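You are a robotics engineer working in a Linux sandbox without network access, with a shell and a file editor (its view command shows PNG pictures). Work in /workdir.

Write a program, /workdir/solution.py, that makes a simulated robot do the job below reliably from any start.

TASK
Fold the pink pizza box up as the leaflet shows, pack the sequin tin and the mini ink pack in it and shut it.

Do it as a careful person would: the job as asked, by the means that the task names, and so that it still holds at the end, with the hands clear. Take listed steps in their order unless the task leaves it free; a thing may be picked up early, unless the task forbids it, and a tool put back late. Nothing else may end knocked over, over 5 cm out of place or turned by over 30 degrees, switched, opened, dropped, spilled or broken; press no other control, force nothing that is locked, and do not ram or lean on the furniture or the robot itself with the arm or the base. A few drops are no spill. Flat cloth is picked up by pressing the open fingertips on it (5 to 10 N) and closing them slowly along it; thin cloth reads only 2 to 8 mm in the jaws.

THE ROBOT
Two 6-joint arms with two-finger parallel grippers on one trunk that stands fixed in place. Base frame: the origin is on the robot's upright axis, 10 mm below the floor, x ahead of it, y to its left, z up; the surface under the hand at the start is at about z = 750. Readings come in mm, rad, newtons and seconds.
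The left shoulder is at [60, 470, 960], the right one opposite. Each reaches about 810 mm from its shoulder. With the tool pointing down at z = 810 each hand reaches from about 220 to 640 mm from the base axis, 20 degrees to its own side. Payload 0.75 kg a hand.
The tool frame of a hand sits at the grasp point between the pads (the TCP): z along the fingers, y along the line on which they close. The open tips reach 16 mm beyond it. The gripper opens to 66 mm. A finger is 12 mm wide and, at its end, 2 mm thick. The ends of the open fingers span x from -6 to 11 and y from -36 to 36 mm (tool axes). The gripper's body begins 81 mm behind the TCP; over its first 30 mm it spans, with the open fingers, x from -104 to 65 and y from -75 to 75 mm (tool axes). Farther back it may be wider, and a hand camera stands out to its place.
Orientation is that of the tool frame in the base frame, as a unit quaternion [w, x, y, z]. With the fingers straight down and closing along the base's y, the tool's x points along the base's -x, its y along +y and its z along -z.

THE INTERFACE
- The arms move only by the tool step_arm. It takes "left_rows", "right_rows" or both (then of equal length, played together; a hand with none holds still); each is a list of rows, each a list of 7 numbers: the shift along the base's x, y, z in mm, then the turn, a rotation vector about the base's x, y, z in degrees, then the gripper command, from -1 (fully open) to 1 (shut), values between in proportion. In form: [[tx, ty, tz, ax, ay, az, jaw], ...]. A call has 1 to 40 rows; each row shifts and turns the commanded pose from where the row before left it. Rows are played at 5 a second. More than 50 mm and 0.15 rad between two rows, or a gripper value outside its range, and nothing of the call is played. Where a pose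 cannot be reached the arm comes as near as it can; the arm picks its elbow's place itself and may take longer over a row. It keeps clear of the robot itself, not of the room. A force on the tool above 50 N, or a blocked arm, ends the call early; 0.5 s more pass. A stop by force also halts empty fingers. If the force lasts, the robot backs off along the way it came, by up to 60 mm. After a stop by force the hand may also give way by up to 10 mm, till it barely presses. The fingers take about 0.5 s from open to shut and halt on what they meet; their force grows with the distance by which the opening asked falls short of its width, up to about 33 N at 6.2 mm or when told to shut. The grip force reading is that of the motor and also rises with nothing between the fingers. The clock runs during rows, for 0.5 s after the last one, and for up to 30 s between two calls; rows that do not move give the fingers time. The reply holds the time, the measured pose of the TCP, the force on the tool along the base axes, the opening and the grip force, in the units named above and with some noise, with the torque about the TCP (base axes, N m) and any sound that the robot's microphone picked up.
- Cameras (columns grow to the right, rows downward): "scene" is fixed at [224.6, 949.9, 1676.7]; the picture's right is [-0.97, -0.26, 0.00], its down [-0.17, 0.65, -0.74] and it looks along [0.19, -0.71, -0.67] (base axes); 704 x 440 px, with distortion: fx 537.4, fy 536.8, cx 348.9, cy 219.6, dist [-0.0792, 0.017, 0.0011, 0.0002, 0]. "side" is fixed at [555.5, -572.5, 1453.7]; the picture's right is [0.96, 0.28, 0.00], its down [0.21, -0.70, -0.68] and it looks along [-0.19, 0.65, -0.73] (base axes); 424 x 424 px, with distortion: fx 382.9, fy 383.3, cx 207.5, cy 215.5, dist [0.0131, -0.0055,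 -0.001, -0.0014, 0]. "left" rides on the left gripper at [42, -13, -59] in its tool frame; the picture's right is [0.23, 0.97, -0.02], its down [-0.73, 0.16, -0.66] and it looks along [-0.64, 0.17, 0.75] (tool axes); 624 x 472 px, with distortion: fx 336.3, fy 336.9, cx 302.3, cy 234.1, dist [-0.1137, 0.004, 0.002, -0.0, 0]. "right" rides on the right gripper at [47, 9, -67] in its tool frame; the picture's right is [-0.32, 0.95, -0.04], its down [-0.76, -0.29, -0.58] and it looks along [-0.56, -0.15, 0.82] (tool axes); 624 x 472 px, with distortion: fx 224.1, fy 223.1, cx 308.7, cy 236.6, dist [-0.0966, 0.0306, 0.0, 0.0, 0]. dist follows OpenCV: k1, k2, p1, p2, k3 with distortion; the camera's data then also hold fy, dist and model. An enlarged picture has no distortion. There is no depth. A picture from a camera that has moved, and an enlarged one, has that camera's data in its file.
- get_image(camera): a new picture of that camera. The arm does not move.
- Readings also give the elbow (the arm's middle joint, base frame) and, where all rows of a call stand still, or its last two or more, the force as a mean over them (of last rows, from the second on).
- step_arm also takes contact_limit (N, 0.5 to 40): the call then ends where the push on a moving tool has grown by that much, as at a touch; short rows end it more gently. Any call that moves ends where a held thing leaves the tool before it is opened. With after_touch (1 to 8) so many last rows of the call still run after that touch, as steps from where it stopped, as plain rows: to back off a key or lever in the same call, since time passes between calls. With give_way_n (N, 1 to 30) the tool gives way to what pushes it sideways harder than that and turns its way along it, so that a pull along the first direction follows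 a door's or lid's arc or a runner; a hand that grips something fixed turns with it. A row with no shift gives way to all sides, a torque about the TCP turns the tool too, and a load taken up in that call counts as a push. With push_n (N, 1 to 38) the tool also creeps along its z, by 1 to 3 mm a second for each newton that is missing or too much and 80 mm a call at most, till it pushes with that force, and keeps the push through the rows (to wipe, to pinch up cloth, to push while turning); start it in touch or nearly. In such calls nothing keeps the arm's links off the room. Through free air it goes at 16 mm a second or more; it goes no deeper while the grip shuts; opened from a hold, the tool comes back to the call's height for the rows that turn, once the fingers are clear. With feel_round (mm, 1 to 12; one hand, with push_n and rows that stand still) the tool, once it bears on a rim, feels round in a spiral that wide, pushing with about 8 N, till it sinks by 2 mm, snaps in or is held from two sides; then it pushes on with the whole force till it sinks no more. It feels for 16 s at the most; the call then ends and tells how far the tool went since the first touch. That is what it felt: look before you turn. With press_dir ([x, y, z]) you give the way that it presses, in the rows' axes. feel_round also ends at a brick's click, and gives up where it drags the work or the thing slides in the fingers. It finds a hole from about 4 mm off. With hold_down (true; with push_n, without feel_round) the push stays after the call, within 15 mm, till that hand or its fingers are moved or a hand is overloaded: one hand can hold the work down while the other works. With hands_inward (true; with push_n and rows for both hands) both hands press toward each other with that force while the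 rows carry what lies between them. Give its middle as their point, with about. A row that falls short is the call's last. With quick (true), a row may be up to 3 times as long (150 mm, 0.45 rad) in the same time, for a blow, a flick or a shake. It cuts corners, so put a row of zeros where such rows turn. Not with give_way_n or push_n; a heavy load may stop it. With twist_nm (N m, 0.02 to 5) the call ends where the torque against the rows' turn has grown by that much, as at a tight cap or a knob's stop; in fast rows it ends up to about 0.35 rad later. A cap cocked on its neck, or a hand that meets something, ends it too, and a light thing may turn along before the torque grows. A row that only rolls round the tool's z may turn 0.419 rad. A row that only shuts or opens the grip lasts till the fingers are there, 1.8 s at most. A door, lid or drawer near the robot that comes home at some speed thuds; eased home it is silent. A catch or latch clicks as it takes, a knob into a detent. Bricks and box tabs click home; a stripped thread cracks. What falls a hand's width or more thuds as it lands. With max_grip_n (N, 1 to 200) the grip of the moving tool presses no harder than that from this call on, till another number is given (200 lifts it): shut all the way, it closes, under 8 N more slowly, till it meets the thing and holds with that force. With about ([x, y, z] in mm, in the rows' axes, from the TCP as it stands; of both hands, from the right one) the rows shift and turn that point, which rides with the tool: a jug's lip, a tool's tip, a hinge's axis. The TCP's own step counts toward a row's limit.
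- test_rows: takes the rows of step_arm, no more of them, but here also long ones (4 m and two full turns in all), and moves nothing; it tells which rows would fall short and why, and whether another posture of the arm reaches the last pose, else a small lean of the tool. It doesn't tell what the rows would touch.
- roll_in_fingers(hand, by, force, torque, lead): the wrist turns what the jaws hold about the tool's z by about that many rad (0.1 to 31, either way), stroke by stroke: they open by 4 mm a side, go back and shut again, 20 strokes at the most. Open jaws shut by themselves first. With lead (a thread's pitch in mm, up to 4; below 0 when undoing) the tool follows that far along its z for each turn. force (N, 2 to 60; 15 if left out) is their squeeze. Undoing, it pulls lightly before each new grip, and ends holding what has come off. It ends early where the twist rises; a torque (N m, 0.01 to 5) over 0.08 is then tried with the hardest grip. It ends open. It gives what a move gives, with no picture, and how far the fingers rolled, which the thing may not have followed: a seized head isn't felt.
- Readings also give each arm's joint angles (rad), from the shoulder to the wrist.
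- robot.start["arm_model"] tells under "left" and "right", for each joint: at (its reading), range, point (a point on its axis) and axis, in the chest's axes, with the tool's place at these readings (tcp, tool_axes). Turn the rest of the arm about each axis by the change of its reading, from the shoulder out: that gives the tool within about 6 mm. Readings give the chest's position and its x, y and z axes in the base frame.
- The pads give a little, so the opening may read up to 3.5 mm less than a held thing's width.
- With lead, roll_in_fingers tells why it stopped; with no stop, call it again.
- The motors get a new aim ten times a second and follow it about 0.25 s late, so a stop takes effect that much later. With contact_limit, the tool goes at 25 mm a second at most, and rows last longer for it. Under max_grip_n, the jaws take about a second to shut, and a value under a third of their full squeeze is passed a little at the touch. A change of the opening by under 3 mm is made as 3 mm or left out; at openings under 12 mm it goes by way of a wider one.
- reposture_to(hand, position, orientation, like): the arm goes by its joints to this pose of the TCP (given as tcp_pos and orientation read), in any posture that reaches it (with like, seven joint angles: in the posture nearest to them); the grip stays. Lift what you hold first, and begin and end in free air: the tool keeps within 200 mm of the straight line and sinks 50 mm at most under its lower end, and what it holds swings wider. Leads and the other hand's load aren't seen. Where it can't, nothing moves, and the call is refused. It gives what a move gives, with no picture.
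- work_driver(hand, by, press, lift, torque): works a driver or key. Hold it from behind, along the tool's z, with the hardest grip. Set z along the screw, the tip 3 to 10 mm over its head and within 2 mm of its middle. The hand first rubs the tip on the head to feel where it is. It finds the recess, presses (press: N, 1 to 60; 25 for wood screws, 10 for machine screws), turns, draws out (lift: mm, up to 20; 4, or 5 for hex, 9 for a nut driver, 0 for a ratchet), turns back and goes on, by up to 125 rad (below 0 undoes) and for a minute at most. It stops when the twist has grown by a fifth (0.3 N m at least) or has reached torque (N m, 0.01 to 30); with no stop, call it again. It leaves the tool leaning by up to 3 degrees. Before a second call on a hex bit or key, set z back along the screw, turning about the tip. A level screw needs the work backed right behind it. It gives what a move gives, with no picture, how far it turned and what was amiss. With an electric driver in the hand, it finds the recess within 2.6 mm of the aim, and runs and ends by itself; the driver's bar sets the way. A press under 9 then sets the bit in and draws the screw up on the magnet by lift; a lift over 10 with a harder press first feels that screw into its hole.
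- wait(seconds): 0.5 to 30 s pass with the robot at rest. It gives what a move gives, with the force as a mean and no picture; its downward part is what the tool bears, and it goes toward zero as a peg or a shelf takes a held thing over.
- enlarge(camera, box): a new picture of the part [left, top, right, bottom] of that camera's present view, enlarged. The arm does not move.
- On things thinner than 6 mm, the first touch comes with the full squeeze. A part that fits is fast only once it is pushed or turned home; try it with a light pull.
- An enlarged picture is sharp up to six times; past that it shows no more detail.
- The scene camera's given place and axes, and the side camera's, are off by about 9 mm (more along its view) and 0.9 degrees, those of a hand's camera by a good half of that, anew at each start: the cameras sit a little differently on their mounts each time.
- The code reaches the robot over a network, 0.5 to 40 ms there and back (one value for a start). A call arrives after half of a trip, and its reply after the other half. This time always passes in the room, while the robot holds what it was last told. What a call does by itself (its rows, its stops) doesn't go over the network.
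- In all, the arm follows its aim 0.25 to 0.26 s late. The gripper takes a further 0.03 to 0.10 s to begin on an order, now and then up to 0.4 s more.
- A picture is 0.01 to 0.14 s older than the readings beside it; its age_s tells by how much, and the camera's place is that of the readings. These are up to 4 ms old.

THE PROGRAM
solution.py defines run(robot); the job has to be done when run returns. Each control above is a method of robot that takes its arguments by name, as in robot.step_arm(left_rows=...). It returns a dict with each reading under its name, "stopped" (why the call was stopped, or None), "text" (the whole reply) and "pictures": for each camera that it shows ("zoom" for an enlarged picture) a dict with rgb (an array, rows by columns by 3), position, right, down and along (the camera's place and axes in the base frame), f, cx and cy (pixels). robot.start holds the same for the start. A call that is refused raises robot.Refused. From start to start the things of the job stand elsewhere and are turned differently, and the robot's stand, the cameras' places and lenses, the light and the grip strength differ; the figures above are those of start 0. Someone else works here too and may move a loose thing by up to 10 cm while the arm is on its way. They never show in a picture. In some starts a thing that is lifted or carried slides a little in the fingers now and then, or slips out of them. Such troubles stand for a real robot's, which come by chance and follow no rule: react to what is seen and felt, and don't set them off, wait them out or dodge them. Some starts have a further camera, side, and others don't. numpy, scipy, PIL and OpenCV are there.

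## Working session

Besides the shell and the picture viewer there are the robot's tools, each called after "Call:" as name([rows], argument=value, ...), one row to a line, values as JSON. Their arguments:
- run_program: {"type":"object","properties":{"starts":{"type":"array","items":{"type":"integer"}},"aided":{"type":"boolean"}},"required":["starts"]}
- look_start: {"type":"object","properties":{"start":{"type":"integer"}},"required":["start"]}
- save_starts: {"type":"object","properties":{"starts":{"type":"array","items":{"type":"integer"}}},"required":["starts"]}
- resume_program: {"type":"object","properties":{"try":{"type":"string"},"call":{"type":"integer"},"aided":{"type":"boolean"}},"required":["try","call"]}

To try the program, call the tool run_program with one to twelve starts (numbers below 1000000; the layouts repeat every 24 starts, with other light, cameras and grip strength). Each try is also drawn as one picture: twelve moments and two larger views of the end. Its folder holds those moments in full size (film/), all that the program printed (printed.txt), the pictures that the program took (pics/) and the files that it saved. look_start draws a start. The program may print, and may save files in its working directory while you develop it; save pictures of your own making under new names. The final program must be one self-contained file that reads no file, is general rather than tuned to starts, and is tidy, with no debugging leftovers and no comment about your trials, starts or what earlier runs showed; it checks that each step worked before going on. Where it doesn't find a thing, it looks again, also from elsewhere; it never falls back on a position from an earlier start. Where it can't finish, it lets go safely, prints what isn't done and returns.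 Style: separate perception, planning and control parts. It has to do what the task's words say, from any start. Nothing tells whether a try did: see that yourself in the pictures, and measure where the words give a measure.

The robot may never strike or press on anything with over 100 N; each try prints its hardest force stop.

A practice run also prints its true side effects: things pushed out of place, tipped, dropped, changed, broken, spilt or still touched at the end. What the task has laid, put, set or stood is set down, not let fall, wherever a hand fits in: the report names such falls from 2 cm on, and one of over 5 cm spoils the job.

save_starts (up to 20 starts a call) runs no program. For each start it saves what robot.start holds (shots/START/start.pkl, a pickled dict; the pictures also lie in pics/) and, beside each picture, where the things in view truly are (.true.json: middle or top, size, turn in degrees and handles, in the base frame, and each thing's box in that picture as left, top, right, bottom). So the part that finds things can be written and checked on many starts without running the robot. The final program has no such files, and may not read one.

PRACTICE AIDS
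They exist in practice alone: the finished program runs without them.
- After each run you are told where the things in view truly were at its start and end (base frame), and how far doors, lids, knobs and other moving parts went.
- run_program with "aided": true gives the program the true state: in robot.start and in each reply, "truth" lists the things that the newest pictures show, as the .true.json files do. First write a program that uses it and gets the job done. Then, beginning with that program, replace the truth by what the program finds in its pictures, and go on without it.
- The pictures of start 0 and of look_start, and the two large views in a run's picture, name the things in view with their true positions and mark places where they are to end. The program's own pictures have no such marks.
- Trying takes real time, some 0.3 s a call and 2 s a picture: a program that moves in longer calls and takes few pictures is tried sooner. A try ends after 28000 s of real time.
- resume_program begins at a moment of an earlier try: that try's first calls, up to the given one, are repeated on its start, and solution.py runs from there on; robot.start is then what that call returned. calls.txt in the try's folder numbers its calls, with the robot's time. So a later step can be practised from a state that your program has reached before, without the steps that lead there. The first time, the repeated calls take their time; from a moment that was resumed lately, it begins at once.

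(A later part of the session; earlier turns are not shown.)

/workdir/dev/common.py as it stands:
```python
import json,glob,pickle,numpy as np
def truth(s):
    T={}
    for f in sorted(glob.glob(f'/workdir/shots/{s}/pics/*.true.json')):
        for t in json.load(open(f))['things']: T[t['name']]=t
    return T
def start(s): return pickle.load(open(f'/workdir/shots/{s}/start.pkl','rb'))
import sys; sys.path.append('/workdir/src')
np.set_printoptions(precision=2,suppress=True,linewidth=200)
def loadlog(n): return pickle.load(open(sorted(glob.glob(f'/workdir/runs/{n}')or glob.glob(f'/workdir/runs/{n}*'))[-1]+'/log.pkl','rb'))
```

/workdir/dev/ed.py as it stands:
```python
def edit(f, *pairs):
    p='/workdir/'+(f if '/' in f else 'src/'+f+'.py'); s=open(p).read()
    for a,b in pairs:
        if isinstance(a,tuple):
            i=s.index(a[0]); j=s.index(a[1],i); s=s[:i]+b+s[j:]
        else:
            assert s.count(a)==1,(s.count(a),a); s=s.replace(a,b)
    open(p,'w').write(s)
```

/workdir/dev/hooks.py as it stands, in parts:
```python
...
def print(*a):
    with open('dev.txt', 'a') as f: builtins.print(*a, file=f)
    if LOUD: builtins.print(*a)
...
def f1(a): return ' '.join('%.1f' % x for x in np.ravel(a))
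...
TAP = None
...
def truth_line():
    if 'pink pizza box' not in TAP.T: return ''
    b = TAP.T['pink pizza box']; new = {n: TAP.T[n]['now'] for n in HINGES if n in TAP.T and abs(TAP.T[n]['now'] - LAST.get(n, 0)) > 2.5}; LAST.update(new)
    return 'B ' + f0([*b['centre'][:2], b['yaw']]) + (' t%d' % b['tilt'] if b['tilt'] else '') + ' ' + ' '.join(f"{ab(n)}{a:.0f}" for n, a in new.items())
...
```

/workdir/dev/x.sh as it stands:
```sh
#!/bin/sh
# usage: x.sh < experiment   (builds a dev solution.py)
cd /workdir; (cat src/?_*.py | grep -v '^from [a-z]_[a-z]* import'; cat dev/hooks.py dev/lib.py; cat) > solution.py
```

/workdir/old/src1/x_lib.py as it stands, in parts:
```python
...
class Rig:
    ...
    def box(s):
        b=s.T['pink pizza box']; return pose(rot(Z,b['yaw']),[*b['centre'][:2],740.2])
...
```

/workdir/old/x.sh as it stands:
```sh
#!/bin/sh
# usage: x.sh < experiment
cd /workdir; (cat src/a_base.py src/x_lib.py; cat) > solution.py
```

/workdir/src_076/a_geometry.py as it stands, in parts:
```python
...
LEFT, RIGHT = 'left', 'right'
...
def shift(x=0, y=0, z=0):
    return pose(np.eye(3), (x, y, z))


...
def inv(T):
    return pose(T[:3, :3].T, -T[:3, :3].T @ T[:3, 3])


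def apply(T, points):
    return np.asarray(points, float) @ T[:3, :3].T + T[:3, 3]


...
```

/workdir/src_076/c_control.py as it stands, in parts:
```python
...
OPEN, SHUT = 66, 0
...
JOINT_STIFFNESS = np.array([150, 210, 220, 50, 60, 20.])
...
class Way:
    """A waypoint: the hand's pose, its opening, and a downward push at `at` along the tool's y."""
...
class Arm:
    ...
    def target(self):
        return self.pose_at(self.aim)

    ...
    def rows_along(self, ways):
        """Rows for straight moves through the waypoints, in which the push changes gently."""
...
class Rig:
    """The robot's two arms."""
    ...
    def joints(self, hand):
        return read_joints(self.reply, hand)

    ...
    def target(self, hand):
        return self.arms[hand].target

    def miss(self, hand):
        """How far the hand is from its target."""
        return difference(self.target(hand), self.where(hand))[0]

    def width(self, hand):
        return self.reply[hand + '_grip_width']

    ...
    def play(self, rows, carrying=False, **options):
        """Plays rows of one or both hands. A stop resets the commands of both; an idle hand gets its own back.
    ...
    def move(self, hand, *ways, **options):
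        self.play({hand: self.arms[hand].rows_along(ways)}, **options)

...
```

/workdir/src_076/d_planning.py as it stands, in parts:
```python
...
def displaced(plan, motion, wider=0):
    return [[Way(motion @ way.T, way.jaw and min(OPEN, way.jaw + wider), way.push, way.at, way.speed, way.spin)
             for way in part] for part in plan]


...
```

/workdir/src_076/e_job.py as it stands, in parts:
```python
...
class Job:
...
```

```bash
cd /workdir/dev; cat > e.py <<'EOF'
from ed import edit
edit('d_planning',("leave = [Way(clamp[0].T, 24)] * 3 +","leave = [Way(clamp[0].T, gap) for gap in (16, 26, 40, OPEN, OPEN, OPEN)] +"),
 ("OPEN, OPEN, OPEN)] + [Way(shift(z=60) @ clamp[0].T, speed=12)]\n    return [ready], sweep, roll + narrow, clamp, leave",
  "OPEN, OPEN, OPEN)]\n    return [ready], sweep, roll + narrow, clamp, leave + [Way(shift(z=60) @ clamp[0].T, speed=12)]"))
edit('e_job',("""            rig.move(RIGHT, *clamp)
""","""            rig.move(RIGHT, *clamp)
            if rig.width(RIGHT) < 10 <= rig.miss(RIGHT)[2]:
                rig.move(RIGHT, *clamp[:1] * 3, *clamp)
"""))
EOF
python3 e.py; grep -n "leave = \[Way(clamp" -A2 ../src/d_planning.py; ./x.sh < e1.py; timeout 550 python3 fake.py '076_start10*' 2>&1 | tail -30
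```

```text
247:    leave = [Way(clamp[0].T, gap) for gap in (16, 26, 40, OPEN, OPEN, OPEN)]
248-    return [ready], sweep, roll + narrow, clamp, leave + [Way(shift(z=60) @ clamp[0].T, speed=12)]
249-
107 |side >314 220 -20 >434 220 -4 |fold >410 240 -4 |fron |inne >374 140 12 |back |fold >410 160 -4 |pack >386 100 -4 m5 r14 |pack m5 r14 |shut
108 |side >446 160 17 >398 320 -4 |fold >398 280 -12 |fron |inne >386 140 4 |back |fold >410 160 -4 |pack >374 120 -4 m5 r14 |pack m4 r14 |shut
109 |side >326 220 5 >410 220 28 |fold >338 220 -4 |fron |inne >326 160 12 |back >326 160 -4 |fold >374 180 -12 |pack >314 140 -4 m5 r14 |pack m5 r14 |shut
173.48 MB
```

```bash
cd /workdir/dev; echo "RESUME=('076_start107',618); STOP=5" | ./x.sh; tail -2 ../solution.py
```

```text
    builtins.print('DONE')
RESUME=('076_start107',618); STOP=5
```

Call:
resume_program(try="076_start107", call=618, aided=true)

```text
start 107: the program ran to its end; ended at 1484 s after 172 calls; force stops 0; side effects: none; picture: runs/077_start107/film.png
truly, at the start (base frame, mm): pink pizza box middle [389.0, 116.0, 734.0], turned -20.0 degrees; sequin tin middle [299.0, -220.0, 750.0], turned 43.0 degrees; pink pizza box inside top [389.0, 117.0, 735.0], turned -20.0 degrees; mini ink pack middle [403.0, -251.0, 750.0], turned -15.0 degrees; pink pizza box left side middle [288.0, 152.0, 734.0], turned to -0.0 degrees (shut 90.0, open 0.0); pink pizza box left back ear middle [319.0, 237.0, 734.0], turned to 0.0 degrees (shut 90.0, open 0.0); pink pizza box left front ear middle [257.0, 66.0, 734.0], turned to -0.0 degrees (shut 90.0, open 0.0); pink pizza box back wall middle [419.0, 201.0, 734.0], turned to -0.0 degrees (shut 90.0, open 0.0); pink pizza box front wall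 middle [358.0, 30.0, 734.0], turned to -0.0 degrees (shut 90.0, open 0.0); pink pizza box wall top middle [348.0, 4.0, 734.0], turned to -0.0 degrees (shut 90.0, open 0.0); small project board middle [349.0, -252.0, 737.0], turned -116.0 degrees; pink pizza box inner wall middle [339.0, -23.0, 734.0], turned to 0.0 degrees (shut 90.0, open 0.0); pink pizza box left lid wing middle [359.0, 319.0, 734.0], turned to 0.0 degrees (shut 90.0, open 0.0); pink pizza box right side middle [489.0, 79.0, 734.0], turned to -0.0 degrees (shut 90.0, open 0.0); pink pizza box lid middle [449.0, 283.0, 734.0], turned to 0.0 degrees (shut 90.0, open 0.0); pink pizza box right back ear middle [520.0, 164.0, 734.0], turned to 0.0 degrees (shut 90.0, open 0.0)
truly, at the end (base frame, mm): pink pizza box middle [374.0, 161.0, 734.0], turned 11.0 degrees; sequin tin middle [299.0, -220.0, 750.0], turned 43.0 degrees; pink pizza box inside top [374.0, 162.0, 735.0], turned 11.0 degrees; mini ink pack middle [403.0, -251.0, 750.0], turned -15.0 degrees; pink pizza box lid flap middle [333.0, 375.0, 856.0], turned to 0.1 degrees (shut 90.0, open 0.0); pink pizza box lid middle [345.0, 311.0, 805.0], turned to -0.2 degrees (shut 90.0, open 0.0); pink pizza box right lid wing middle [440.0, 332.0, 807.0], turned to 1.2 degrees (shut 90.0, open 0.0); small project board middle [349.0, -252.0, 737.0], turned -116.0 degrees; pink pizza box left lid wing middle [249.0, 295.0, 807.0], turned to 1.1 degrees (shut 90.0, open 0.0); pink pizza box right back ear middle [414.0, 233.0, 759.0], turned to 88.4 degrees (shut 90.0, open 0.0); pink pizza box back wall middle [358.0, 245.0, 751.0], turned to 38.7 degrees (shut 90.0, open 0.0); pink pizza box left back ear middle [309.0, 214.0, 760.0], turned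 to 87.0 degrees (shut 90.0, open 0.0); pink pizza box right side middle [453.0, 176.0, 760.0], turned to 91.1 degrees (shut 90.0, open 0.0); pink pizza box left side middle [294.0, 146.0, 760.0], turned to 89.2 degrees (shut 90.0, open 0.0); pink pizza box wall top middle [386.0, 100.0, 786.0], turned to 86.7 degrees (shut 90.0, open 0.0); pink pizza box inner wall middle [385.0, 103.0, 761.0], turned to 92.5 degrees (shut 90.0, open 0.0)
truly, parts that move: pink pizza box left side turns from 90 (shut) to 0 (open) degrees: -0 at the start, -0 to 135.2 on the way, 89.2 at the end; pink pizza box left back ear turns from 90 (shut) to 0 (open) degrees: 0 at the start, -0.5 to 147.6 on the way, 87 at the end; pink pizza box left front ear turns from 90 (shut) to 0 (open) degrees: -0 at the start, -0.6 to 149.4 on the way, 89.6 at the end; pink pizza box back wall turns from 90 (shut) to 0 (open) degrees: -0 at the start, -0.7 to 90.5 on the way, 38.7 at the end; pink pizza box front wall turns from 90 (shut) to 0 (open) degrees: -0 at the start, -3.7 to 91.7 on the way, 89.5 at the end; pink pizza box wall top turns from 90 (shut) to 0 (open) degrees: -0 at the start, -4.6 to 90.1 on the way, 86.7 at the end; pink pizza box inner wall turns from 90 (shut) to 0 (open) degrees: 0 at the start, 0 to 128.4 on the way, 92.5 at the end; pink pizza box left lid wing turns from 90 (shut) to 0 (open) degrees: 0 at the start, 0 to 1.2 on the way, 1.1 at the end
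DONE
```

```bash
cd /workdir; cut -c1-170 runs/077_start107/dev.txt
```

```text
  move to 374 140 12
630  look q0.81 1s B 373 141 12 FW31 IW16 LS75 LFE89 LBE88 RS75 RFE87 RBE88 | err  
642 swept e 1 -1 -0 F13 w34.4/0 B 375 141 11 FW78 WT5 IW25 RS90
663 rolled e 2 12 39 F41 w36.3/17 B 375 141 11 FW92 WT18 IW80 LS85 LFE104 RFE146
665 clamped e 6 12 44 F17 w22.6/23 B 376 142 11 WT11 IW87
674  look q0.75 6s B 375 144 10 FW52 IW50 LS81 LFE89 RS81 RFE89 | err WT-14 IW+11 BAD
686 swept e -0 -0 -1 F12 w64.8/0 B 378 143 10 FW75 IW60 RS90
707 rolled e 9 2 26 F26 w49.2/22 B 377 142 10 WT2 IW114 LS92 LFE94 RFE94
709 clamped e 8 9 26 F20 w48.8/20 B 377 141 11 
718  look q0.78 6s B 375 144 10 FW52 WT8 IW66 LS81 LFE89 RS81 RFE89 | err WT-7 IW+5 LFE+6 
730 swept e -0 -5 -7 F5 w42.2/1 B 377 142 10 FW83 WT11 IW70 RS91
748 rolled e 2 -2 -3 F5 w25.9/0 B 377 142 9 FW90 WT30 IW128 LS87
750 clamped e 2 -2 -1 F7 w5.9/7 B 378 142 10 t1 WT55 IW125
757 press 0 e -1 -0 0 F4 w0.0/17 B 378 142 10 t2 
758 press 10 e -1 -0 -2 F20 w0.0/18 B 377 142 10 t2 
759 press 20 e -1 1 -3 F26 w0.0/18 B 377 141 10 t2 WT70 IW110
760 press 25 e -1 1 -4 F32 w0.0/17 B 377 141 10 t2 WT84 IW96
761 heard click, click
761 press 30 e -1 2 -5 F37 w0.0/17 B 378 141 10 t2 WT90 IW91
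770  look q0.78 2s B 378 141 10  | err  
773 latched? 88 91 89
[773 roll_inner_wall done]
780 crease back wall e 1 -2 -1 F10 w6.3/6 B 360 224 10 t91 BW90
787  look q0.74 2s B 374 161 11 WT87 BW39 | err  
790 latched? 89 89 90
[790 fold_back_wall done]
```

```bash
cd /workdir/dev; python3 tips.py right FW,WT,IW,RFE,LFE,LS 077_start107:642-665 2>&1 | cut -c1-170; python3 tips.py right FW,WT,IW,RFE,LFE,LS 077_start107:686-709 2>&1 | cut -c1-170;  python3 tips.py right FW,WT,IW,RFE,LFE,LS 077_start107:730-750 2>&1 | cut -c1-170
```

```text
== 077_start107
642 tips -23.3 -89.9 67.3 | -23.4 -64.3 90.2 F -10 -9 2 g0 FW78 WT5 IW25 RFE89 LFE89 LS75 t0 
643 tips -24.1 -89.5 54.6 | -24.1 -53.3 86.9 F -9 -9 4 g0 FW85 WT5 IW26 RFE89 LFE89 LS75 t0 
644 tips -24.1 -88.5 50.1 | -24.6 -47.1 87.0 F -8 -9 4 g0 FW88 WT5 IW27 RFE90 LFE90 LS75 t0 
645 tips -23.2 -88.0 46.1 | -23.6 -42.0 88.4 F -4 -7 5 g0 FW90 WT6 IW28 RFE90 LFE93 LS75 t0 
646 tips -25.6 -88.2 37.8 | -25.7 -39.1 81.7 F -9 -9 4 g0 FW90 WT9 IW34 RFE90 LFE95 LS75 t0 
647 tips -24.2 -83.6 35.7 | -24.3 -34.1 79.2 F -9 -11 5 g0 FW90 WT12 IW39 RFE90 LFE96 LS76 t0 
648 tips -24.1 -85.0 34.0 | -24.0 -33.8 75.5 F 11 7 -4 g0 FW90 WT14 IW42 RFE90 LFE97 LS76 t0 
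649 tips -24.4 -86.5 36.0 | -24.5 -33.6 75.3 F 11 7 -3 g0 FW90 WT14 IW44 RFE90 LFE97 LS76 t0 
650 tips -23.9 -85.9 33.7 | -24.1 -31.3 70.6 F -8 -10 6 g0 FW90 WT15 IW53 RFE90 LFE100 LS77 t0 
651 tips -23.8 -88.1 31.1 | -24.4 -31.8 65.4 F 9 10 -2 g0 FW90 WT15 IW62 RFE90 LFE101 LS79 t0 
652 tips -25.0 -91.2 32.2 | -25.3 -33.6 64.3 F 3 1 1 g0 FW90 WT15 IW64 RFE90 LFE101 LS79 t0 
653 tips -22.7 -89.4 34.1 | -23.5 -32.8 62.4 F -9 -13 10 g0 FW91 WT15 IW66 RFE112 LFE102 LS80 t0 
654 tips -22.4 -87.9 36.2 | -23.3 -32.1 60.1 F -8 -11 13 g1 FW91 WT15 IW71 RFE117 LFE103 LS81 t0 
655 tips -20.9 -85.0 39.7 | -21.9 -30.5 58.5 F -10 -14 17 g0 FW91 WT16 IW74 RFE127 LFE104 LS82 t0 
656 tips -19.8 -83.1 44.0 | -20.5 -27.3 57.5 F -11 -16 22 g0 FW92 WT16 IW76 RFE144 LFE104 LS83 t0 
657 tips -19.4 -81.0 48.4 | -20.1 -27.8 55.5 F -13 -17 23 g0 FW92 WT18 IW79 RFE147 LFE105 LS84 t0 
658 tips -19.0 -78.5 52.2 | -19.6 -25.3 54.2 F -14 -18 26 g0 FW92 WT20 IW78 RFE147 LFE105 LS85 t0 
659 tips -18.4 -74.4 51.5 | -18.8 -25.7 53.9 F -2 6 34 g0 FW92 WT24 IW74 RFE148 LFE105 LS85 t0 
660 tips -18.6 -71.5 51.0 | -19.3 -25.0 53.9 F -2 10 37 g0 FW92 WT26 IW72 RFE148 LFE105 LS85 t0 
661 tips -19.4 -66.3 50.6 | -19.9 -25.3 53.3 F -10 -7 28 g2 FW92 WT26 IW72 RFE148 LFE105 LS85 t0 
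662 tips -19.4 -62.3 51.9 | -19.9 -25.3 54.0 F -17 -14 28 g4 FW91 WT23 IW75 RFE147 LFE104 LS85 t0 
663 tips -19.5 -61.5 52.8 | -19.9 -25.3 54.8 F -19 -20 30 g17 FW92 WT18 IW80 RFE146 LFE104 LS85 t0 
664 tips -17.5 -61.9 54.7 | -17.4 -39.3 55.9 F 2 6 15 g24 FW91 WT12 IW87 RFE145 LFE104 LS85 t0 
== 077_start107
686 tips -24.4 -86.2 38.2 | -24.7 -37.7 81.2 F -8 -8 3 g0 FW75 WT13 IW60 RFE89 LFE89 LS81 t0 
687 tips -23.7 -84.5 36.2 | -24.2 -35.9 79.1 F -9 -9 4 g0 FW75 WT13 IW61 RFE89 LFE89 LS81 t0 
688 tips -27.2 -84.8 35.8 | -27.1 -36.5 79.0 F 11 9 -4 g0 FW74 WT13 IW62 RFE89 LFE89 LS81 t0 
689 tips -25.2 -85.6 38.0 | -25.7 -37.4 81.2 F -9 -7 0 g0 FW74 WT13 IW61 RFE89 LFE89 LS81 t0 
690 tips -23.6 -84.2 40.2 | -23.9 -36.1 83.6 F -9 -8 4 g0 FW73 WT13 IW61 RFE89 LFE89 LS81 t0 
691 tips -23.7 -83.1 37.1 | -23.8 -34.8 80.2 F -7 -8 5 g0 FW72 WT14 IW64 RFE89 LFE89 LS81 t0 
692 tips -23.5 -85.7 33.4 | -23.3 -35.3 74.1 F 10 8 -5 g0 FW70 WT16 IW72 RFE89 LFE89 LS81 t0 
693 tips -24.8 -86.6 32.7 | -24.7 -34.3 70.9 F 10 9 -4 g0 FW70 WT16 IW76 RFE89 LFE89 LS81 t0 
694 tips -24.1 -87.9 31.6 | -24.0 -34.1 67.8 F 10 10 -4 g1 FW68 WT17 IW80 RFE89 LFE89 LS81 t0 
695 tips -23.6 -90.3 30.9 | -24.0 -35.0 64.7 F 10 10 -4 g1 FW67 WT18 IW83 RFE89 LFE89 LS81 t0 
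696 tips -23.9 -90.6 31.8 | -24.1 -33.8 63.7 F -5 -4 5 g2 FW69 WT18 IW84 RFE89 LFE92 LS81 t0 
697 tips -22.5 -91.6 33.0 | -22.9 -33.6 62.4 F -8 -9 6 g1 FW69 WT18 IW84 RFE89 LFE92 LS82 t0 
698 tips -23.3 -91.3 31.2 | -23.8 -33.8 55.0 F -5 -7 7 g2 FW68 WT20 IW92 RFE89 LFE94 LS87 t0 
699 tips -22.2 -88.1 35.5 | -22.7 -31.5 55.0 F -7 -7 7 g2 FW70 WT20 IW93 RFE89 LFE97 LS88 t0 
700 tips -22.1 -86.5 38.5 | -22.4 -30.6 51.5 F -6 -8 11 g2 FW71 WT18 IW99 RFE89 LFE98 LS91 t0 
701 tips -16.9 -86.5 41.7 | -17.0 -30.8 48.8 F 3 -1 12 g6 FW71 WT16 IW100 RFE90 LFE98 LS91 t0 
702 tips -16.0 -85.8 40.4 | -15.0 -29.7 42.8 F 2 -4 12 g5 FW71 WT16 IW100 RFE89 LFE96 LS91 t0 
703 tips -16.4 -83.8 40.4 | -15.4 -29.9 42.5 F 20 26 17 g7 FW71 WT14 IW102 RFE89 LFE93 LS91 t0 
704 tips -14.2 -80.0 39.9 | -13.1 -30.0 42.6 F 9 5 20 g14 FW72 WT7 IW109 RFE89 LFE93 LS91 t0 
705 tips -14.5 -79.7 40.1 | -13.4 -30.2 42.6 F 0 -11 19 g22 FW72 WT4 IW112 RFE89 LFE92 LS91 t0 
706 tips -14.5 -79.3 39.6 | -13.2 -29.7 41.6 F -2 -14 22 g22 FW73 WT3 IW113 RFE91 LFE94 LS91 t0 
707 tips -14.5 -78.6 39.7 | -13.1 -29.4 41.0 F 1 -14 22 g22 FW74 WT2 IW114 RFE94 LFE94 LS92 t0 
708 tips -13.2 -77.8 38.0 | -12.3 -29.0 40.6 F 10 18 4 g21 FW74 WT3 IW113 RFE94 LFE94 LS92 t0 
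== 077_start107
730 tips -24.5 -69.7 42.0 | -24.1 -35.7 67.0 F 0 -2 -5 g1 FW83 WT11 IW70 RFE90 LFE89 LS81 t0 
731 tips -24.0 -67.8 43.5 | -23.8 -33.3 67.8 F -2 -4 -3 g0 FW86 WT11 IW67 RFE90 LFE89 LS81 t0 
732 tips -23.8 -65.4 43.5 | -23.7 -31.1 68.2 F 10 10 -4 g0 FW89 WT11 IW66 RFE90 LFE91 LS81 t0 
733 tips -24.2 -66.1 45.5 | -24.1 -31.7 70.0 F -0 -3 -7 g0 FW88 WT11 IW66 RFE90 LFE89 LS81 t0 
734 tips -23.8 -63.5 47.4 | -24.1 -28.8 72.6 F 5 2 -6 g2 FW90 WT10 IW65 RFE90 LFE92 LS81 t1 
735 tips -24.7 -63.8 47.6 | -24.6 -29.9 72.7 F 9 11 -6 g1 FW90 WT10 IW65 RFE90 LFE91 LS81 t0 
736 tips -23.3 -66.0 48.5 | -23.3 -32.5 74.2 F 9 10 -6 g0 FW88 WT10 IW65 RFE90 LFE89 LS81 t0 
737 tips -22.1 -66.8 48.7 | -22.2 -33.0 73.9 F 10 11 -5 g0 FW87 WT10 IW65 RFE90 LFE89 LS81 t0 
738 tips -23.6 -67.6 45.3 | -23.7 -32.5 68.8 F -6 -8 1 g0 FW86 WT10 IW66 RFE90 LFE89 LS81 t0 
739 tips -22.4 -67.9 45.6 | -22.5 -31.8 67.5 F -8 -10 4 g1 FW86 WT10 IW69 RFE90 LFE89 LS81 t0 
740 tips -22.3 -69.4 43.4 | -22.1 -32.5 64.0 F -10 -12 2 g0 FW84 WT12 IW75 RFE90 LFE89 LS81 t0 
741 tips -21.4 -68.7 44.0 | -21.7 -33.6 61.5 F -7 -10 4 g1 FW85 WT12 IW80 RFE90 LFE89 LS81 t0 
742 tips -21.8 -66.7 42.2 | -21.8 -30.4 58.1 F -7 -10 7 g1 FW89 WT12 IW81 RFE90 LFE94 LS82 t0 
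743 tips -21.6 -64.2 44.4 | -21.8 -28.9 56.8 F -6 -9 10 g2 FW90 WT10 IW86 RFE90 LFE96 LS83 t0 
744 tips -27.0 -69.8 24.3 | -27.1 -35.6 30.8 F -8 -12 3 g0 FW90 WT20 IW120 RFE90 LFE90 LS86 t0 
745 tips -25.1 -67.7 27.1 | -25.3 -33.1 30.6 F -8 -14 4 g1 FW90 WT20 IW119 RFE90 LFE90 LS86 t0 
746 tips -24.0 -65.5 24.0 | -24.2 -33.7 23.9 F -10 -18 5 g0 FW90 WT20 IW123 RFE90 LFE90 LS86 t0 
747 tips -22.2 -63.8 23.8 | -22.1 -36.0 23.8 F -6 -11 6 g2 FW90 WT22 IW124 RFE90 LFE90 LS87 t0 
748 tips -20.5 -67.5 11.2 | -21.1 -41.6 11.1 F -1 -1 4 g0 FW90 WT30 IW128 RFE90 LFE90 LS87 t0 
749 tips -22.9 -63.8 10.5 | -22.9 -57.9 10.5 F 5 12 -2 g7 FW90 WT54 IW125 RFE90 LFE90 LS88 t1 
```

```bash
cd /workdir/dev; cat tips.py; for r in ../runs/076*; do n=$(grep -m1 swept $r/dev.txt | cut -d' ' -f1); b=$(basename $r); echo -n "$b: "; python3 tips.py right FW,WT,IW,RFE $b:$((n+7))-$((n+18)) | awk 'NR>1{wt=substr($16,3); iw=substr($17,3); printf "%s/%s/%d/%s ", $8, substr($15,3), wt+iw, substr($18,4)} END{print ""}'; done
```

```text
"""tips.py hand names RUN:a-b ...: calibrated tip position in the true box frame"""
from common import *
from d_planning import *
import re
hand,names=sys.argv[1:3]
ab=lambda n:''.join(w[0] for w in n.replace('pink pizza box ','').split()).upper()
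for arg in sys.argv[3:]:
    run,*rgs=arg.split(':'); d=glob.glob(f'/workdir/runs/{run}')[0]; print('==',run)
    L=pickle.load(open(d+'/log.pkl','rb')); N=[n for n in pickle.load(open(d+'/notes.pkl','rb')) if n[0]=='look']
    m=re.search(r"^RESUME ?= ?.*start%s', ?(\d+)\)"%d.split('start')[-1],open(d+'/solution.py').read(),re.M); n0=int(m.group(1)) if m else 0
    TT=[];T={}
    for n,k,r in L:
        T={**T,**{ab(t['name']):t for t in r.get('truth',[])}}; TT.append(T)
    note=N[0]; cal=Calibration(note[7]); b=TT[note[2]-1]['PPB']; fix=np.array([note[6]['x']-b['centre'][0],note[6]['y']-b['centre'][1]]); z=note[6]['z']
    for rg in rgs:
        a,b=(list(map(int,rg.split('-')))*2)[:2]
        for i in range(a,b+1):
            n,k,r=L[i-n0]; T=TT[i-n0]
            if hand+'_force' not in r or (n=='step_arm' and hand+'_rows' not in k): continue
            B=shift(*(T['PPB']['centre'][:2]+fix),z)@turn(Z,T['PPB']['yaw'])
            H=inv(B)@cal.hand(hand,read_joints(r,hand)); w=r[hand+'_grip_width']
            f=lambda v,p=0:' '.join('%.*f'%(p,x) for x in v)
            print(i,'tips',f(apply(H,-w/2*Y),1),'|',f(apply(H,w/2*Y),1) if w>1 else '','F',f(B[:3,:3].T@r[hand+'_force']),'g%.0f'%r[hand+'_grip_force'],' '.join('%s%.0f'%(x,T[x]['now']) for x in names.split(',')),'t%d'%T['PPB']['tilt'], r.get('heard',''))
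    del L
076_start107: -31.0/90/62/90 -30.7/90/71/90 -31.6/90/76/90 -30.1/91/80/99 -30.0/91/83/102 -30.0/91/86/114 -26.7/91/88/120 -26.1/92/92/147 -23.4/92/95/147 -23.6/92/97/146 -23.5/92/98/148 -23.5/92/98/147 
076_start108: -35.8/90/59/90 -35.2/91/66/90 -34.8/90/72/90 -35.2/89/82/90 -36.2/88/90/90 -33.5/91/93/93 -38.3/90/123/90 -37.4/90/126/90 -35.0/90/132/90 -35.6/90/140/90 -37.9/90/149/90 -42.3/90/157/90 
076_start109: -35.0/90/56/90 -34.3/90/65/90 -34.3/90/73/90 -34.8/89/83/90 -36.0/89/92/90 -35.6/90/98/90 -35.1/90/110/90 -35.4/90/119/90 -33.3/90/128/90 -33.9/90/138/90 -37.2/90/149/90 -41.9/90/158/90 
076_start115: -34.1/90/63/90 -35.7/89/75/90 -36.0/89/83/90 -34.9/89/88/90 -34.9/90/95/90 -35.2/90/106/90 -35.2/90/115/90 -36.2/90/123/90 -33.6/90/132/90 -34.7/90/141/90 -36.3/90/152/90 -40.7/90/158/90 
076_start127: -35.2/84/74/89 -35.8/81/86/89 -35.6/82/90/89 -36.1/81/92/89 -33.7/84/93/89 -34.5/83/101/89 -35.9/84/117/89 -37.2/86/126/90 -36.1/88/134/90 -35.7/90/139/90 -38.3/90/146/90 -40.0/90/153/90 
076_start138: -29.9/88/65/90 -29.8/86/75/90 -30.3/86/79/90 -28.3/87/82/90 -29.2/86/85/90 -27.5/88/90/90 -25.6/90/93/90 -25.6/90/97/90 -39.2/90/151/90 -35.7/90/147/90 -34.6/90/148/90 -36.3/90/150/90 
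076_start145: -37.7/90/59/90 -34.2/90/69/90 -34.3/90/76/90 -36.2/88/91/90 -37.6/87/99/90 -37.4/87/109/90 -38.8/89/120/90 -37.7/90/128/90 -36.0/90/133/90 -36.2/90/142/90 -41.0/90/153/90 -44.3/90/162/90 
076_start157: -35.8/90/56/90 -35.2/88/68/90 -37.0/84/85/90 -36.5/85/88/90 -36.8/85/91/90 -37.3/85/108/90 -37.1/87/120/90 -37.2/88/125/90 -37.1/90/135/90 -36.9/90/143/90 -36.1/90/146/90 -37.6/90/150/90 
```

```bash
cd /workdir/dev; cat > e.py <<'EOF'
from ed import edit
edit('d_planning',("    behind, most_lean, aside = (25, 42, (22, 0, 0)) if bent < 50 else (3, 58, (34, 0, 18))",
"    bent, behind, most_lean, aside = (bent, 25, 42, (22, 0, 0)) if bent < 30 else (max(bent, 58), 3, 58, (34, 0, 18))"))
edit('e_job',("'the inner wall does not click into its slots')","'the inner wall does not click into its slots', 6)"))
EOF
python3 e.py; echo "RESUME=('076_start107',618); STOP=4" | ./x.sh
```

```text
(no output)
```

Call:
resume_program(try="076_start107", call=618, aided=true)

```text
start 107: the program ran to its end; ended at 1367 s after 115 calls; force stops 1, the hardest at 50 N; side effects: none; picture: runs/078_start107/film.png
truly, at the start (base frame, mm): pink pizza box middle [389.0, 116.0, 734.0], turned -20.0 degrees; sequin tin middle [299.0, -220.0, 750.0], turned 43.0 degrees; pink pizza box inside top [389.0, 117.0, 735.0], turned -20.0 degrees; mini ink pack middle [403.0, -251.0, 750.0], turned -15.0 degrees; pink pizza box left side middle [288.0, 152.0, 734.0], turned to -0.0 degrees (shut 90.0, open 0.0); pink pizza box left back ear middle [319.0, 237.0, 734.0], turned to 0.0 degrees (shut 90.0, open 0.0); pink pizza box left front ear middle [257.0, 66.0, 734.0], turned to -0.0 degrees (shut 90.0, open 0.0); pink pizza box back wall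 middle [419.0, 201.0, 734.0], turned to -0.0 degrees (shut 90.0, open 0.0); pink pizza box front wall middle [358.0, 30.0, 734.0], turned to -0.0 degrees (shut 90.0, open 0.0); pink pizza box wall top middle [348.0, 4.0, 734.0], turned to -0.0 degrees (shut 90.0, open 0.0); small project board middle [349.0, -252.0, 737.0], turned -116.0 degrees; pink pizza box inner wall middle [339.0, -23.0, 734.0], turned to 0.0 degrees (shut 90.0, open 0.0); pink pizza box left lid wing middle [359.0, 319.0, 734.0], turned to 0.0 degrees (shut 90.0, open 0.0); pink pizza box right side middle [489.0, 79.0, 734.0], turned to -0.0 degrees (shut 90.0, open 0.0); pink pizza box lid middle [449.0, 283.0, 734.0], turned to 0.0 degrees (shut 90.0, open 0.0); pink pizza box right back ear middle [520.0, 164.0, 734.0], turned to 0.0 degrees (shut 90.0, open 0.0)
truly, at the end (base frame, mm): pink pizza box middle [374.0, 151.0, 734.0], turned 10.0 degrees; sequin tin middle [299.0, -220.0, 750.0], turned 43.0 degrees; pink pizza box inside top [374.0, 152.0, 735.0], turned 10.0 degrees; mini ink pack middle [403.0, -251.0, 750.0], turned -15.0 degrees; small project board middle [349.0, -252.0, 737.0], turned -116.0 degrees; pink pizza box lid middle [342.0, 326.0, 734.0], turned to -0.0 degrees (shut 90.0, open 0.0); pink pizza box right back ear middle [415.0, 223.0, 759.0], turned to 88.0 degrees (shut 90.0, open 0.0); pink pizza box left back ear middle [310.0, 204.0, 760.0], turned to 87.6 degrees (shut 90.0, open 0.0); pink pizza box lid flap middle [328.0, 408.0, 734.0], turned to 0.1 degrees (shut 90.0, open 0.0); pink pizza box right lid wing middle [437.0, 347.0, 735.0], turned to 1.2 degrees (shut 90.0, open 0.0); pink pizza box back wall middle [358.0, 240.0, 734.0], turned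 to 0.0 degrees (shut 90.0, open 0.0); pink pizza box left lid wing middle [246.0, 312.0, 735.0], turned to 1.1 degrees (shut 90.0, open 0.0); pink pizza box right side middle [453.0, 165.0, 760.0], turned to 91.4 degrees (shut 90.0, open 0.0); pink pizza box left side middle [294.0, 137.0, 760.0], turned to 89.2 degrees (shut 90.0, open 0.0); pink pizza box wall top middle [385.0, 90.0, 786.0], turned to 86.2 degrees (shut 90.0, open 0.0); pink pizza box inner wall middle [385.0, 92.0, 761.0], turned to 93.0 degrees (shut 90.0, open 0.0)
truly, parts that move: pink pizza box left side turns from 90 (shut) to 0 (open) degrees: -0 at the start, -0 to 89.2 on the way, 89.2 at the end; pink pizza box left back ear turns from 90 (shut) to 0 (open) degrees: 0 at the start, 0 to 87.8 on the way, 87.6 at the end; pink pizza box left front ear turns from 90 (shut) to 0 (open) degrees: -0 at the start, -0 to 105.4 on the way, 89.6 at the end; pink pizza box back wall turns from 90 (shut) to 0 (open) degrees: -0 at the start, -0.5 to 0.1 on the way, 0 at the end; pink pizza box front wall turns from 90 (shut) to 0 (open) degrees: -0 at the start, -0 to 91.7 on the way, 89.5 at the end; pink pizza box wall top turns from 90 (shut) to 0 (open) degrees: -0 at the start, -0 to 87.7 on the way, 86.2 at the end; pink pizza box inner wall turns from 90 (shut) to 0 (open) degrees: 0 at the start, 0 to 125.1 on the way, 93 at the end; pink pizza box left lid wing turns from 90 (shut) to 0 (open) degrees: 0 at the start, 0 to 1.1 on the way, 1.1 at the end
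DONE
```

```bash
cd /workdir; cut -c1-170 runs/078_start107/dev.txt; cd dev; python3 tips.py right FW,WT,IW,RFE,LFE,LS,RS 078_start107:648-668 2>&1 | cut -c1-170
```

```text
  move to 374 140 12
630  look q0.81 1s B 372 142 12 FW31 IW16 LS75 LFE89 LBE88 RS75 RFE87 RBE88 | err  
642 swept e 0 -0 1 F13 w34.4/0 B 374 143 11 FW79 WT5 IW25 RS90
FAULT 663 stopped in row 1 (right hand): the force on the tool passed its limit at 50 N (the reading
Trying again: stopped in row 1 (right hand): the force on the tool passed its limit at 50 N (the readings are from after the stop); the commanded pose is now the measured
679  look q0.77 6s B 373 152 10 FW52 WT8 IW48 LS81 RS81 | err WT-13 IW+11 BAD
691 swept e -4 -3 -7 F6 w44.0/0 B 374 151 10 FW85 WT12 IW63 RS91
709 rolled e 0 0 -1 F20 w25.5/1 B 374 151 10 FW90 WT33 IW123 LS87 RFE90
711 clamped e 2 -1 -2 F11 w5.9/7 B 374 152 10 WT55
718 press 0 e -3 1 -1 F12 w0.0/18 B 374 152 10 
719 press 10 e -2 1 -2 F14 w0.0/18 B 374 152 10 t1 
720 press 20 e -1 2 -3 F28 w0.0/18 B 374 151 10 WT74 IW107
721 heard click, click
721 press 25 e -2 2 -4 F30 w0.0/18 B 374 151 10 WT88 IW93
730  look q0.78 2s B 374 151 10  | err  
733 latched? 89 90 90
[733 roll_inner_wall done]
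== 078_start107
648 tips -23.7 -84.3 34.2 | -23.2 -33.3 75.2 F 11 7 -4 g0 FW90 WT14 IW44 RFE90 LFE98 LS76 RS90 t0 
649 tips -23.2 -85.7 36.0 | -23.1 -33.0 74.9 F 10 8 -4 g0 FW90 WT14 IW45 RFE90 LFE98 LS76 RS90 t0 
650 tips -23.6 -86.2 32.4 | -23.7 -31.6 69.2 F 7 4 1 g0 FW90 WT14 IW54 RFE90 LFE100 LS77 RS90 t0 
651 tips -23.3 -88.0 32.3 | -23.4 -31.8 66.7 F 10 10 -1 g1 FW90 WT14 IW61 RFE90 LFE101 LS78 RS90 t0 
652 tips -23.5 -88.4 31.8 | -23.8 -31.3 63.8 F -9 -12 8 g1 FW91 WT14 IW65 RFE95 LFE102 LS79 RS90 t0 
653 tips -23.3 -87.3 33.2 | -23.5 -30.8 61.8 F -6 -9 9 g1 FW91 WT14 IW69 RFE107 LFE102 LS80 RS90 t0 
654 tips -23.3 -88.2 35.0 | -24.0 -30.4 59.7 F -9 -12 14 g1 FW91 WT13 IW73 RFE117 LFE103 LS81 RS90 t0 
655 tips -22.1 -84.8 39.8 | -22.5 -28.9 59.3 F -10 -13 17 g1 FW91 WT13 IW75 RFE119 LFE104 LS81 RS90 t0 
656 tips -21.1 -81.6 45.3 | -21.6 -27.0 58.4 F -12 -15 22 g0 FW92 WT14 IW77 RFE145 LFE104 LS82 RS90 t0 
657 tips -19.9 -81.1 49.1 | -20.3 -26.0 56.3 F -14 -18 23 g0 FW92 WT15 IW79 RFE147 LFE105 LS83 RS90 t0 
658 tips -18.9 -77.6 52.7 | -19.6 -25.9 54.7 F -15 -17 25 g0 FW92 WT16 IW81 RFE147 LFE105 LS84 RS90 t0 
659 tips -18.9 -77.0 52.4 | -19.8 -25.6 54.5 F -8 -5 29 g0 FW92 WT21 IW77 RFE148 LFE105 LS85 RS91 t0 
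660 tips -18.2 -70.1 51.4 | -19.3 -25.4 54.0 F -6 10 39 g0 FW92 WT23 IW75 RFE149 LFE105 LS85 RS92 t0 
661 tips -18.0 -67.5 51.1 | -19.2 -26.2 53.6 F -17 -16 30 g1 FW92 WT23 IW75 RFE148 LFE105 LS85 RS92 t0 
662 tips -18.4 -63.6 51.7 | -19.3 -26.2 53.7 F -9 2 31 g7 FW92 WT20 IW78 RFE148 LFE104 LS85 RS92 t0 
663 tips -17.0 -64.3 51.9 | -17.7 -25.9 53.6 F 5 9 0 g0 FW90 WT17 IW83 RFE102 LFE98 LS84 RS91 t0 
664 tips -16.4 -64.1 52.2 | -17.0 -26.7 53.9 F 7 12 0 g1 FW91 WT17 IW83 RFE97 LFE96 LS84 RS91 t0 
668 tips -17.8 -64.2 51.6 | -17.8 -26.9 53.1 F 7 11 0 g1 FW90 WT17 IW83 RFE93 LFE96 LS84 RS91 t0 
```

```bash
cd /workdir/dev; cat > e2.py <<'EOF'
RESUME=('076_start107',618); STOP=4
JOB=[]
_roll=Job.roll_inner_wall
def rr(job): JOB.append(job); _roll(job)
Job.roll_inner_wall=rr
def follow(self, ways, force=6):
    limit = force * np.array([0.6, 0.6, 0.4, 0.2, 0.2, 0.03]) / JOINT_STIFFNESS
    arms = [self.arms[hand] for hand in ways]
    B=JOB[0].box.frame; back=0
    for step in zip(*ways.values()):
        step=displaced([step],shift(*-back*B[:3,1]))[0]
        self.play({arm.hand: arm.rows_along([way]) for arm, way in zip(arms, step)})
        for arm in arms:
            arm.behind = arm.aim - self.joints(arm.hand)
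            arm.trim = np.clip(arm.trim + 0.6 * arm.behind, -limit, limit)
        e=B[:3,:3].T@self.miss(RIGHT)
        print(TAP.n,'tgt',f1(apply(inv(B)@self.target(RIGHT),self.width(RIGHT)/2*Y)),'miss',f1(e),'back %.1f'%back,'w %.1f %.1f'%(self.width(RIGHT),arm.jaw),'dq',f1(np.degrees(arm.behind)),truth_line())
        back=np.clip(back+0.7*(e[1]-back),0,6)
    for arm in arms:
        arm.behind = np.zeros(6)
Rig.follow=follow
EOF
./x.sh < e2.py
```

```text
(no output)
```

Call:
resume_program(try="076_start107", call=618, aided=true)

```text
start 107: the program ran to its end; ended at 1364 s after 109 calls; force stops 0; side effects: none; picture: runs/079_start107/film.png
truly, at the start (base frame, mm): pink pizza box middle [389.0, 116.0, 734.0], turned -20.0 degrees; sequin tin middle [299.0, -220.0, 750.0], turned 43.0 degrees; pink pizza box inside top [389.0, 117.0, 735.0], turned -20.0 degrees; mini ink pack middle [403.0, -251.0, 750.0], turned -15.0 degrees; pink pizza box left side middle [288.0, 152.0, 734.0], turned to -0.0 degrees (shut 90.0, open 0.0); pink pizza box left back ear middle [319.0, 237.0, 734.0], turned to 0.0 degrees (shut 90.0, open 0.0); pink pizza box left front ear middle [257.0, 66.0, 734.0], turned to -0.0 degrees (shut 90.0, open 0.0); pink pizza box back wall middle [419.0, 201.0, 734.0], turned to -0.0 degrees (shut 90.0, open 0.0); pink pizza box front wall middle [358.0, 30.0, 734.0], turned to -0.0 degrees (shut 90.0, open 0.0); pink pizza box wall top middle [348.0, 4.0, 734.0], turned to -0.0 degrees (shut 90.0, open 0.0); small project board middle [349.0, -252.0, 737.0], turned -116.0 degrees; pink pizza box inner wall middle [339.0, -23.0, 734.0], turned to 0.0 degrees (shut 90.0, open 0.0); pink pizza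 box left lid wing middle [359.0, 319.0, 734.0], turned to 0.0 degrees (shut 90.0, open 0.0); pink pizza box right side middle [489.0, 79.0, 734.0], turned to -0.0 degrees (shut 90.0, open 0.0); pink pizza box lid middle [449.0, 283.0, 734.0], turned to 0.0 degrees (shut 90.0, open 0.0); pink pizza box right back ear middle [520.0, 164.0, 734.0], turned to 0.0 degrees (shut 90.0, open 0.0)
truly, at the end (base frame, mm): pink pizza box middle [380.0, 138.0, 734.0], turned 11.0 degrees; sequin tin middle [299.0, -220.0, 750.0], turned 43.0 degrees; pink pizza box inside top [379.0, 139.0, 735.0], turned 11.0 degrees; mini ink pack middle [403.0, -251.0, 750.0], turned -15.0 degrees; small project board middle [349.0, -252.0, 737.0], turned -116.0 degrees; pink pizza box lid middle [344.0, 312.0, 734.0], turned to 0.0 degrees (shut 90.0, open 0.0); pink pizza box right back ear middle [419.0, 210.0, 759.0], turned to 88.1 degrees (shut 90.0, open 0.0); pink pizza box left back ear middle [315.0, 189.0, 760.0], turned to 87.7 degrees (shut 90.0, open 0.0); pink pizza box lid flap middle [328.0, 393.0, 734.0], turned to 0.1 degrees (shut 90.0, open 0.0); pink pizza box right lid wing middle [439.0, 335.0, 735.0], turned to 1.2 degrees (shut 90.0, open 0.0); pink pizza box back wall middle [362.0, 227.0, 734.0], turned to -0.1 degrees (shut 90.0, open 0.0); pink pizza box left lid wing middle [248.0, 296.0, 735.0], turned to 1.1 degrees (shut 90.0, open 0.0); pink pizza box right side middle [458.0, 154.0, 760.0], turned to 91.3 degrees (shut 90.0, open 0.0); pink pizza box left side middle [300.0, 122.0, 760.0], turned to 89.2 degrees (shut 90.0, open 0.0); pink pizza box wall top middle [392.0, 76.0, 786.0], turned to 86.5 degrees (shut 90.0, open 0.0); pink pizza box inner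 wall middle [392.0, 79.0, 761.0], turned to 92.7 degrees (shut 90.0, open 0.0)
truly, parts that move: pink pizza box left side turns from 90 (shut) to 0 (open) degrees: -0 at the start, -0 to 89.6 on the way, 89.2 at the end; pink pizza box left back ear turns from 90 (shut) to 0 (open) degrees: 0 at the start, 0 to 87.8 on the way, 87.7 at the end; pink pizza box left front ear turns from 90 (shut) to 0 (open) degrees: -0 at the start, -0 to 103.7 on the way, 89.6 at the end; pink pizza box back wall turns from 90 (shut) to 0 (open) degrees: -0 at the start, -0.3 to 0.9 on the way, -0.1 at the end; pink pizza box front wall turns from 90 (shut) to 0 (open) degrees: -0 at the start, -0 to 91.4 on the way, 89.5 at the end; pink pizza box wall top turns from 90 (shut) to 0 (open) degrees: -0 at the start, -0.4 to 88.1 on the way, 86.5 at the end; pink pizza box inner wall turns from 90 (shut) to 0 (open) degrees: 0 at the start, 0 to 134.1 on the way, 92.7 at the end; pink pizza box left lid wing turns from 90 (shut) to 0 (open) degrees: 0 at the start, 0 to 1.1 on the way, 1.1 at the end
DONE
```

```bash
cd /workdir; cut -c1-170 runs/079_start107/dev.txt | head -32
```

```text
  move to 374 140 12
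630  look q0.80 1s B 373 142 12 FW31 IW16 LS75 LFE89 LBE88 RS75 RFE87 RBE88 | err  
642 swept e 2 -2 0 F14 w34.4/0 B 375 141 11 FW79 WT5 IW25 RS90
643 tgt -22.4 -50.9 88.9 miss 1.0 -2.3 -0.9 back 0.0 w 48.5 48.7 dq 0.2 0.0 -0.3 -0.2 0.0 0.4 B 375 141 11 FW86
644 tgt -22.4 -45.9 88.1 miss 0.8 -1.9 -1.2 back 0.0 w 55.5 55.4 dq 0.2 -0.0 -0.2 0.1 0.0 0.0 B 375 141 11 FW89
645 tgt -22.3 -40.8 86.5 miss 0.4 -1.3 -0.0 back 0.0 w 62.5 62.0 dq 0.1 0.1 -0.0 0.4 -0.1 -0.5 B 375 141 11 IW30 LFE94 RFE90
646 tgt -22.3 -36.3 83.8 miss -0.3 -0.4 0.1 back 0.0 w 65.9 66.0 dq -0.0 0.2 -0.4 -0.2 0.3 0.2 B 375 141 11 WT10 IW35
647 tgt -22.3 -33.5 79.9 miss -0.5 0.4 0.1 back 0.0 w 65.9 66.0 dq 0.1 -0.2 0.3 -0.2 -0.6 0.3 B 375 141 11 WT12 IW40 LFE97
648 tgt -22.3 -33.2 76.3 miss -0.8 -0.2 -1.0 back 0.3 w 65.9 66.0 dq -0.1 -0.0 -0.1 0.1 0.1 -0.1 B 375 141 11 IW44
649 tgt -22.3 -32.8 72.4 miss -0.6 0.7 1.6 back 0.0 w 65.9 66.0 dq -0.0 0.2 -0.1 -0.3 0.1 -0.1 B 375 141 11 IW48
650 tgt -22.3 -33.6 68.4 miss -0.3 1.1 1.6 back 0.5 w 65.9 66.0 dq -0.1 0.1 0.0 -0.1 0.1 0.1 B 375 141 11 IW53 LFE99
651 tgt -22.3 -34.8 64.4 miss -0.3 1.8 2.0 back 0.9 w 65.9 66.0 dq -0.1 0.1 0.1 -0.4 0.1 0.3 B 375 141 11 IW60 LS78
652 tgt -22.3 -35.8 60.8 miss 0.3 3.6 2.8 back 1.5 w 65.9 64.4 dq -0.2 -0.1 0.7 0.1 -0.2 -0.1 B 375 141 11 IW65 RFE98
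653 tgt -22.3 -37.2 56.5 miss 0.2 5.2 5.2 back 3.0 w 64.8 62.9 dq -0.2 0.2 0.5 -0.5 0.2 -0.8 B 375 141 11 IW72 RFE104
654 tgt -22.3 -39.2 51.6 miss 0.5 5.4 8.4 back 4.5 w 62.2 61.0 dq -0.3 0.6 0.3 0.1 0.3 0.1 B 375 141 11 IW77 RFE90
655 tgt -22.3 -39.6 46.3 miss 1.5 6.3 11.6 back 5.2 w 59.9 58.7 dq -0.2 0.8 0.5 -0.0 0.2 0.6 B 375 141 11 LS82 LFE103 RFE110
656 tgt -22.3 -40.8 40.5 miss 0.7 9.2 16.8 back 6.0 w 55.9 56.1 dq -0.4 1.1 1.0 -0.6 -0.4 0.9 B 375 141 11 IW80 RFE126
657 tgt -22.3 -39.1 33.6 miss 3.5 9.2 20.8 back 6.0 w 55.9 55.1 dq -0.4 1.6 0.5 0.8 0.4 -0.9 B 375 141 11 IW83 RFE129
658 tgt -22.3 -39.9 26.3 miss 4.1 9.8 25.0 back 6.0 w 52.9 53.5 dq -0.1 2.0 0.6 -0.1 0.2 0.4 B 375 141 11 IW88 LS86
659 tgt -22.3 -43.1 20.2 miss 4.6 12.9 31.4 back 6.0 w 49.2 50.8 dq -0.4 2.4 0.8 0.3 0.2 0.1 B 375 141 11 WT16
660 tgt -22.3 -46.7 14.4 miss 4.4 15.8 36.4 back 6.0 w 45.9 46.9 dq -0.5 2.6 1.4 -0.0 -0.3 -0.1 B 376 141 11 
661 tgt -22.3 -45.5 14.4 miss 4.8 13.8 36.8 back 6.0 w 42.2 40.9 dq -0.3 3.2 0.4 0.1 0.3 -0.5 B 376 141 11 WT12 IW91 RFE126
662 tgt -22.3 -45.9 14.4 miss 4.6 13.2 36.4 back 6.0 w 35.5 34.9 dq -0.3 2.8 1.1 -0.3 -0.5 0.2 B 376 141 11 LFE99
663 tgt -22.3 -44.3 14.4 miss 4.5 12.1 36.7 back 6.0 w 32.6 28.9 dq -0.3 3.1 0.5 0.0 -0.2 0.1 B 376 141 11 WT4 IW100
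663 rolled e 2 13 37 F42 w32.6/9 B 376 141 11 
665 clamped e 3 11 39 F20 w30.0/23 B 376 141 11 WT-0 IW105 LFE96 RFE121
674  look q0.77 6s B 376 141 11 FW52 WT3 IW60 LS81 LFE88 RS81 RFE89 | err WT-4 
686 swept e -3 -4 -5 F5 w43.7/0 B 380 138 11 FW82 IW71 RS91
687 tgt -22.5 -33.5 76.6 miss -3.4 -3.2 -4.5 back 0.0 w 43.7 43.2 dq 0.0 0.2 -1.1 -0.5 0.3 0.8 B 380 138 11 
688 tgt -22.5 -33.5 76.6 miss -2.0 -1.3 -1.5 back 0.0 w 43.7 43.2 dq -0.1 0.1 -0.4 0.2 -0.1 0.0 B 380 138 11 FW87 IW64
689 tgt -22.5 -33.4 76.7 miss 0.2 0.2 -1.1 back 0.0 w 44.0 43.2 dq -0.1 -0.2 0.3 0.6 -0.2 -0.8 B 380 138 11 IW60
690 tgt -22.5 -33.7 76.6 miss 0.5 0.4 -1.3 back 0.2 w 43.7 43.2 dq -0.0 -0.2 0.2 0.0 0.0 0.2 B 380 138 11 
```

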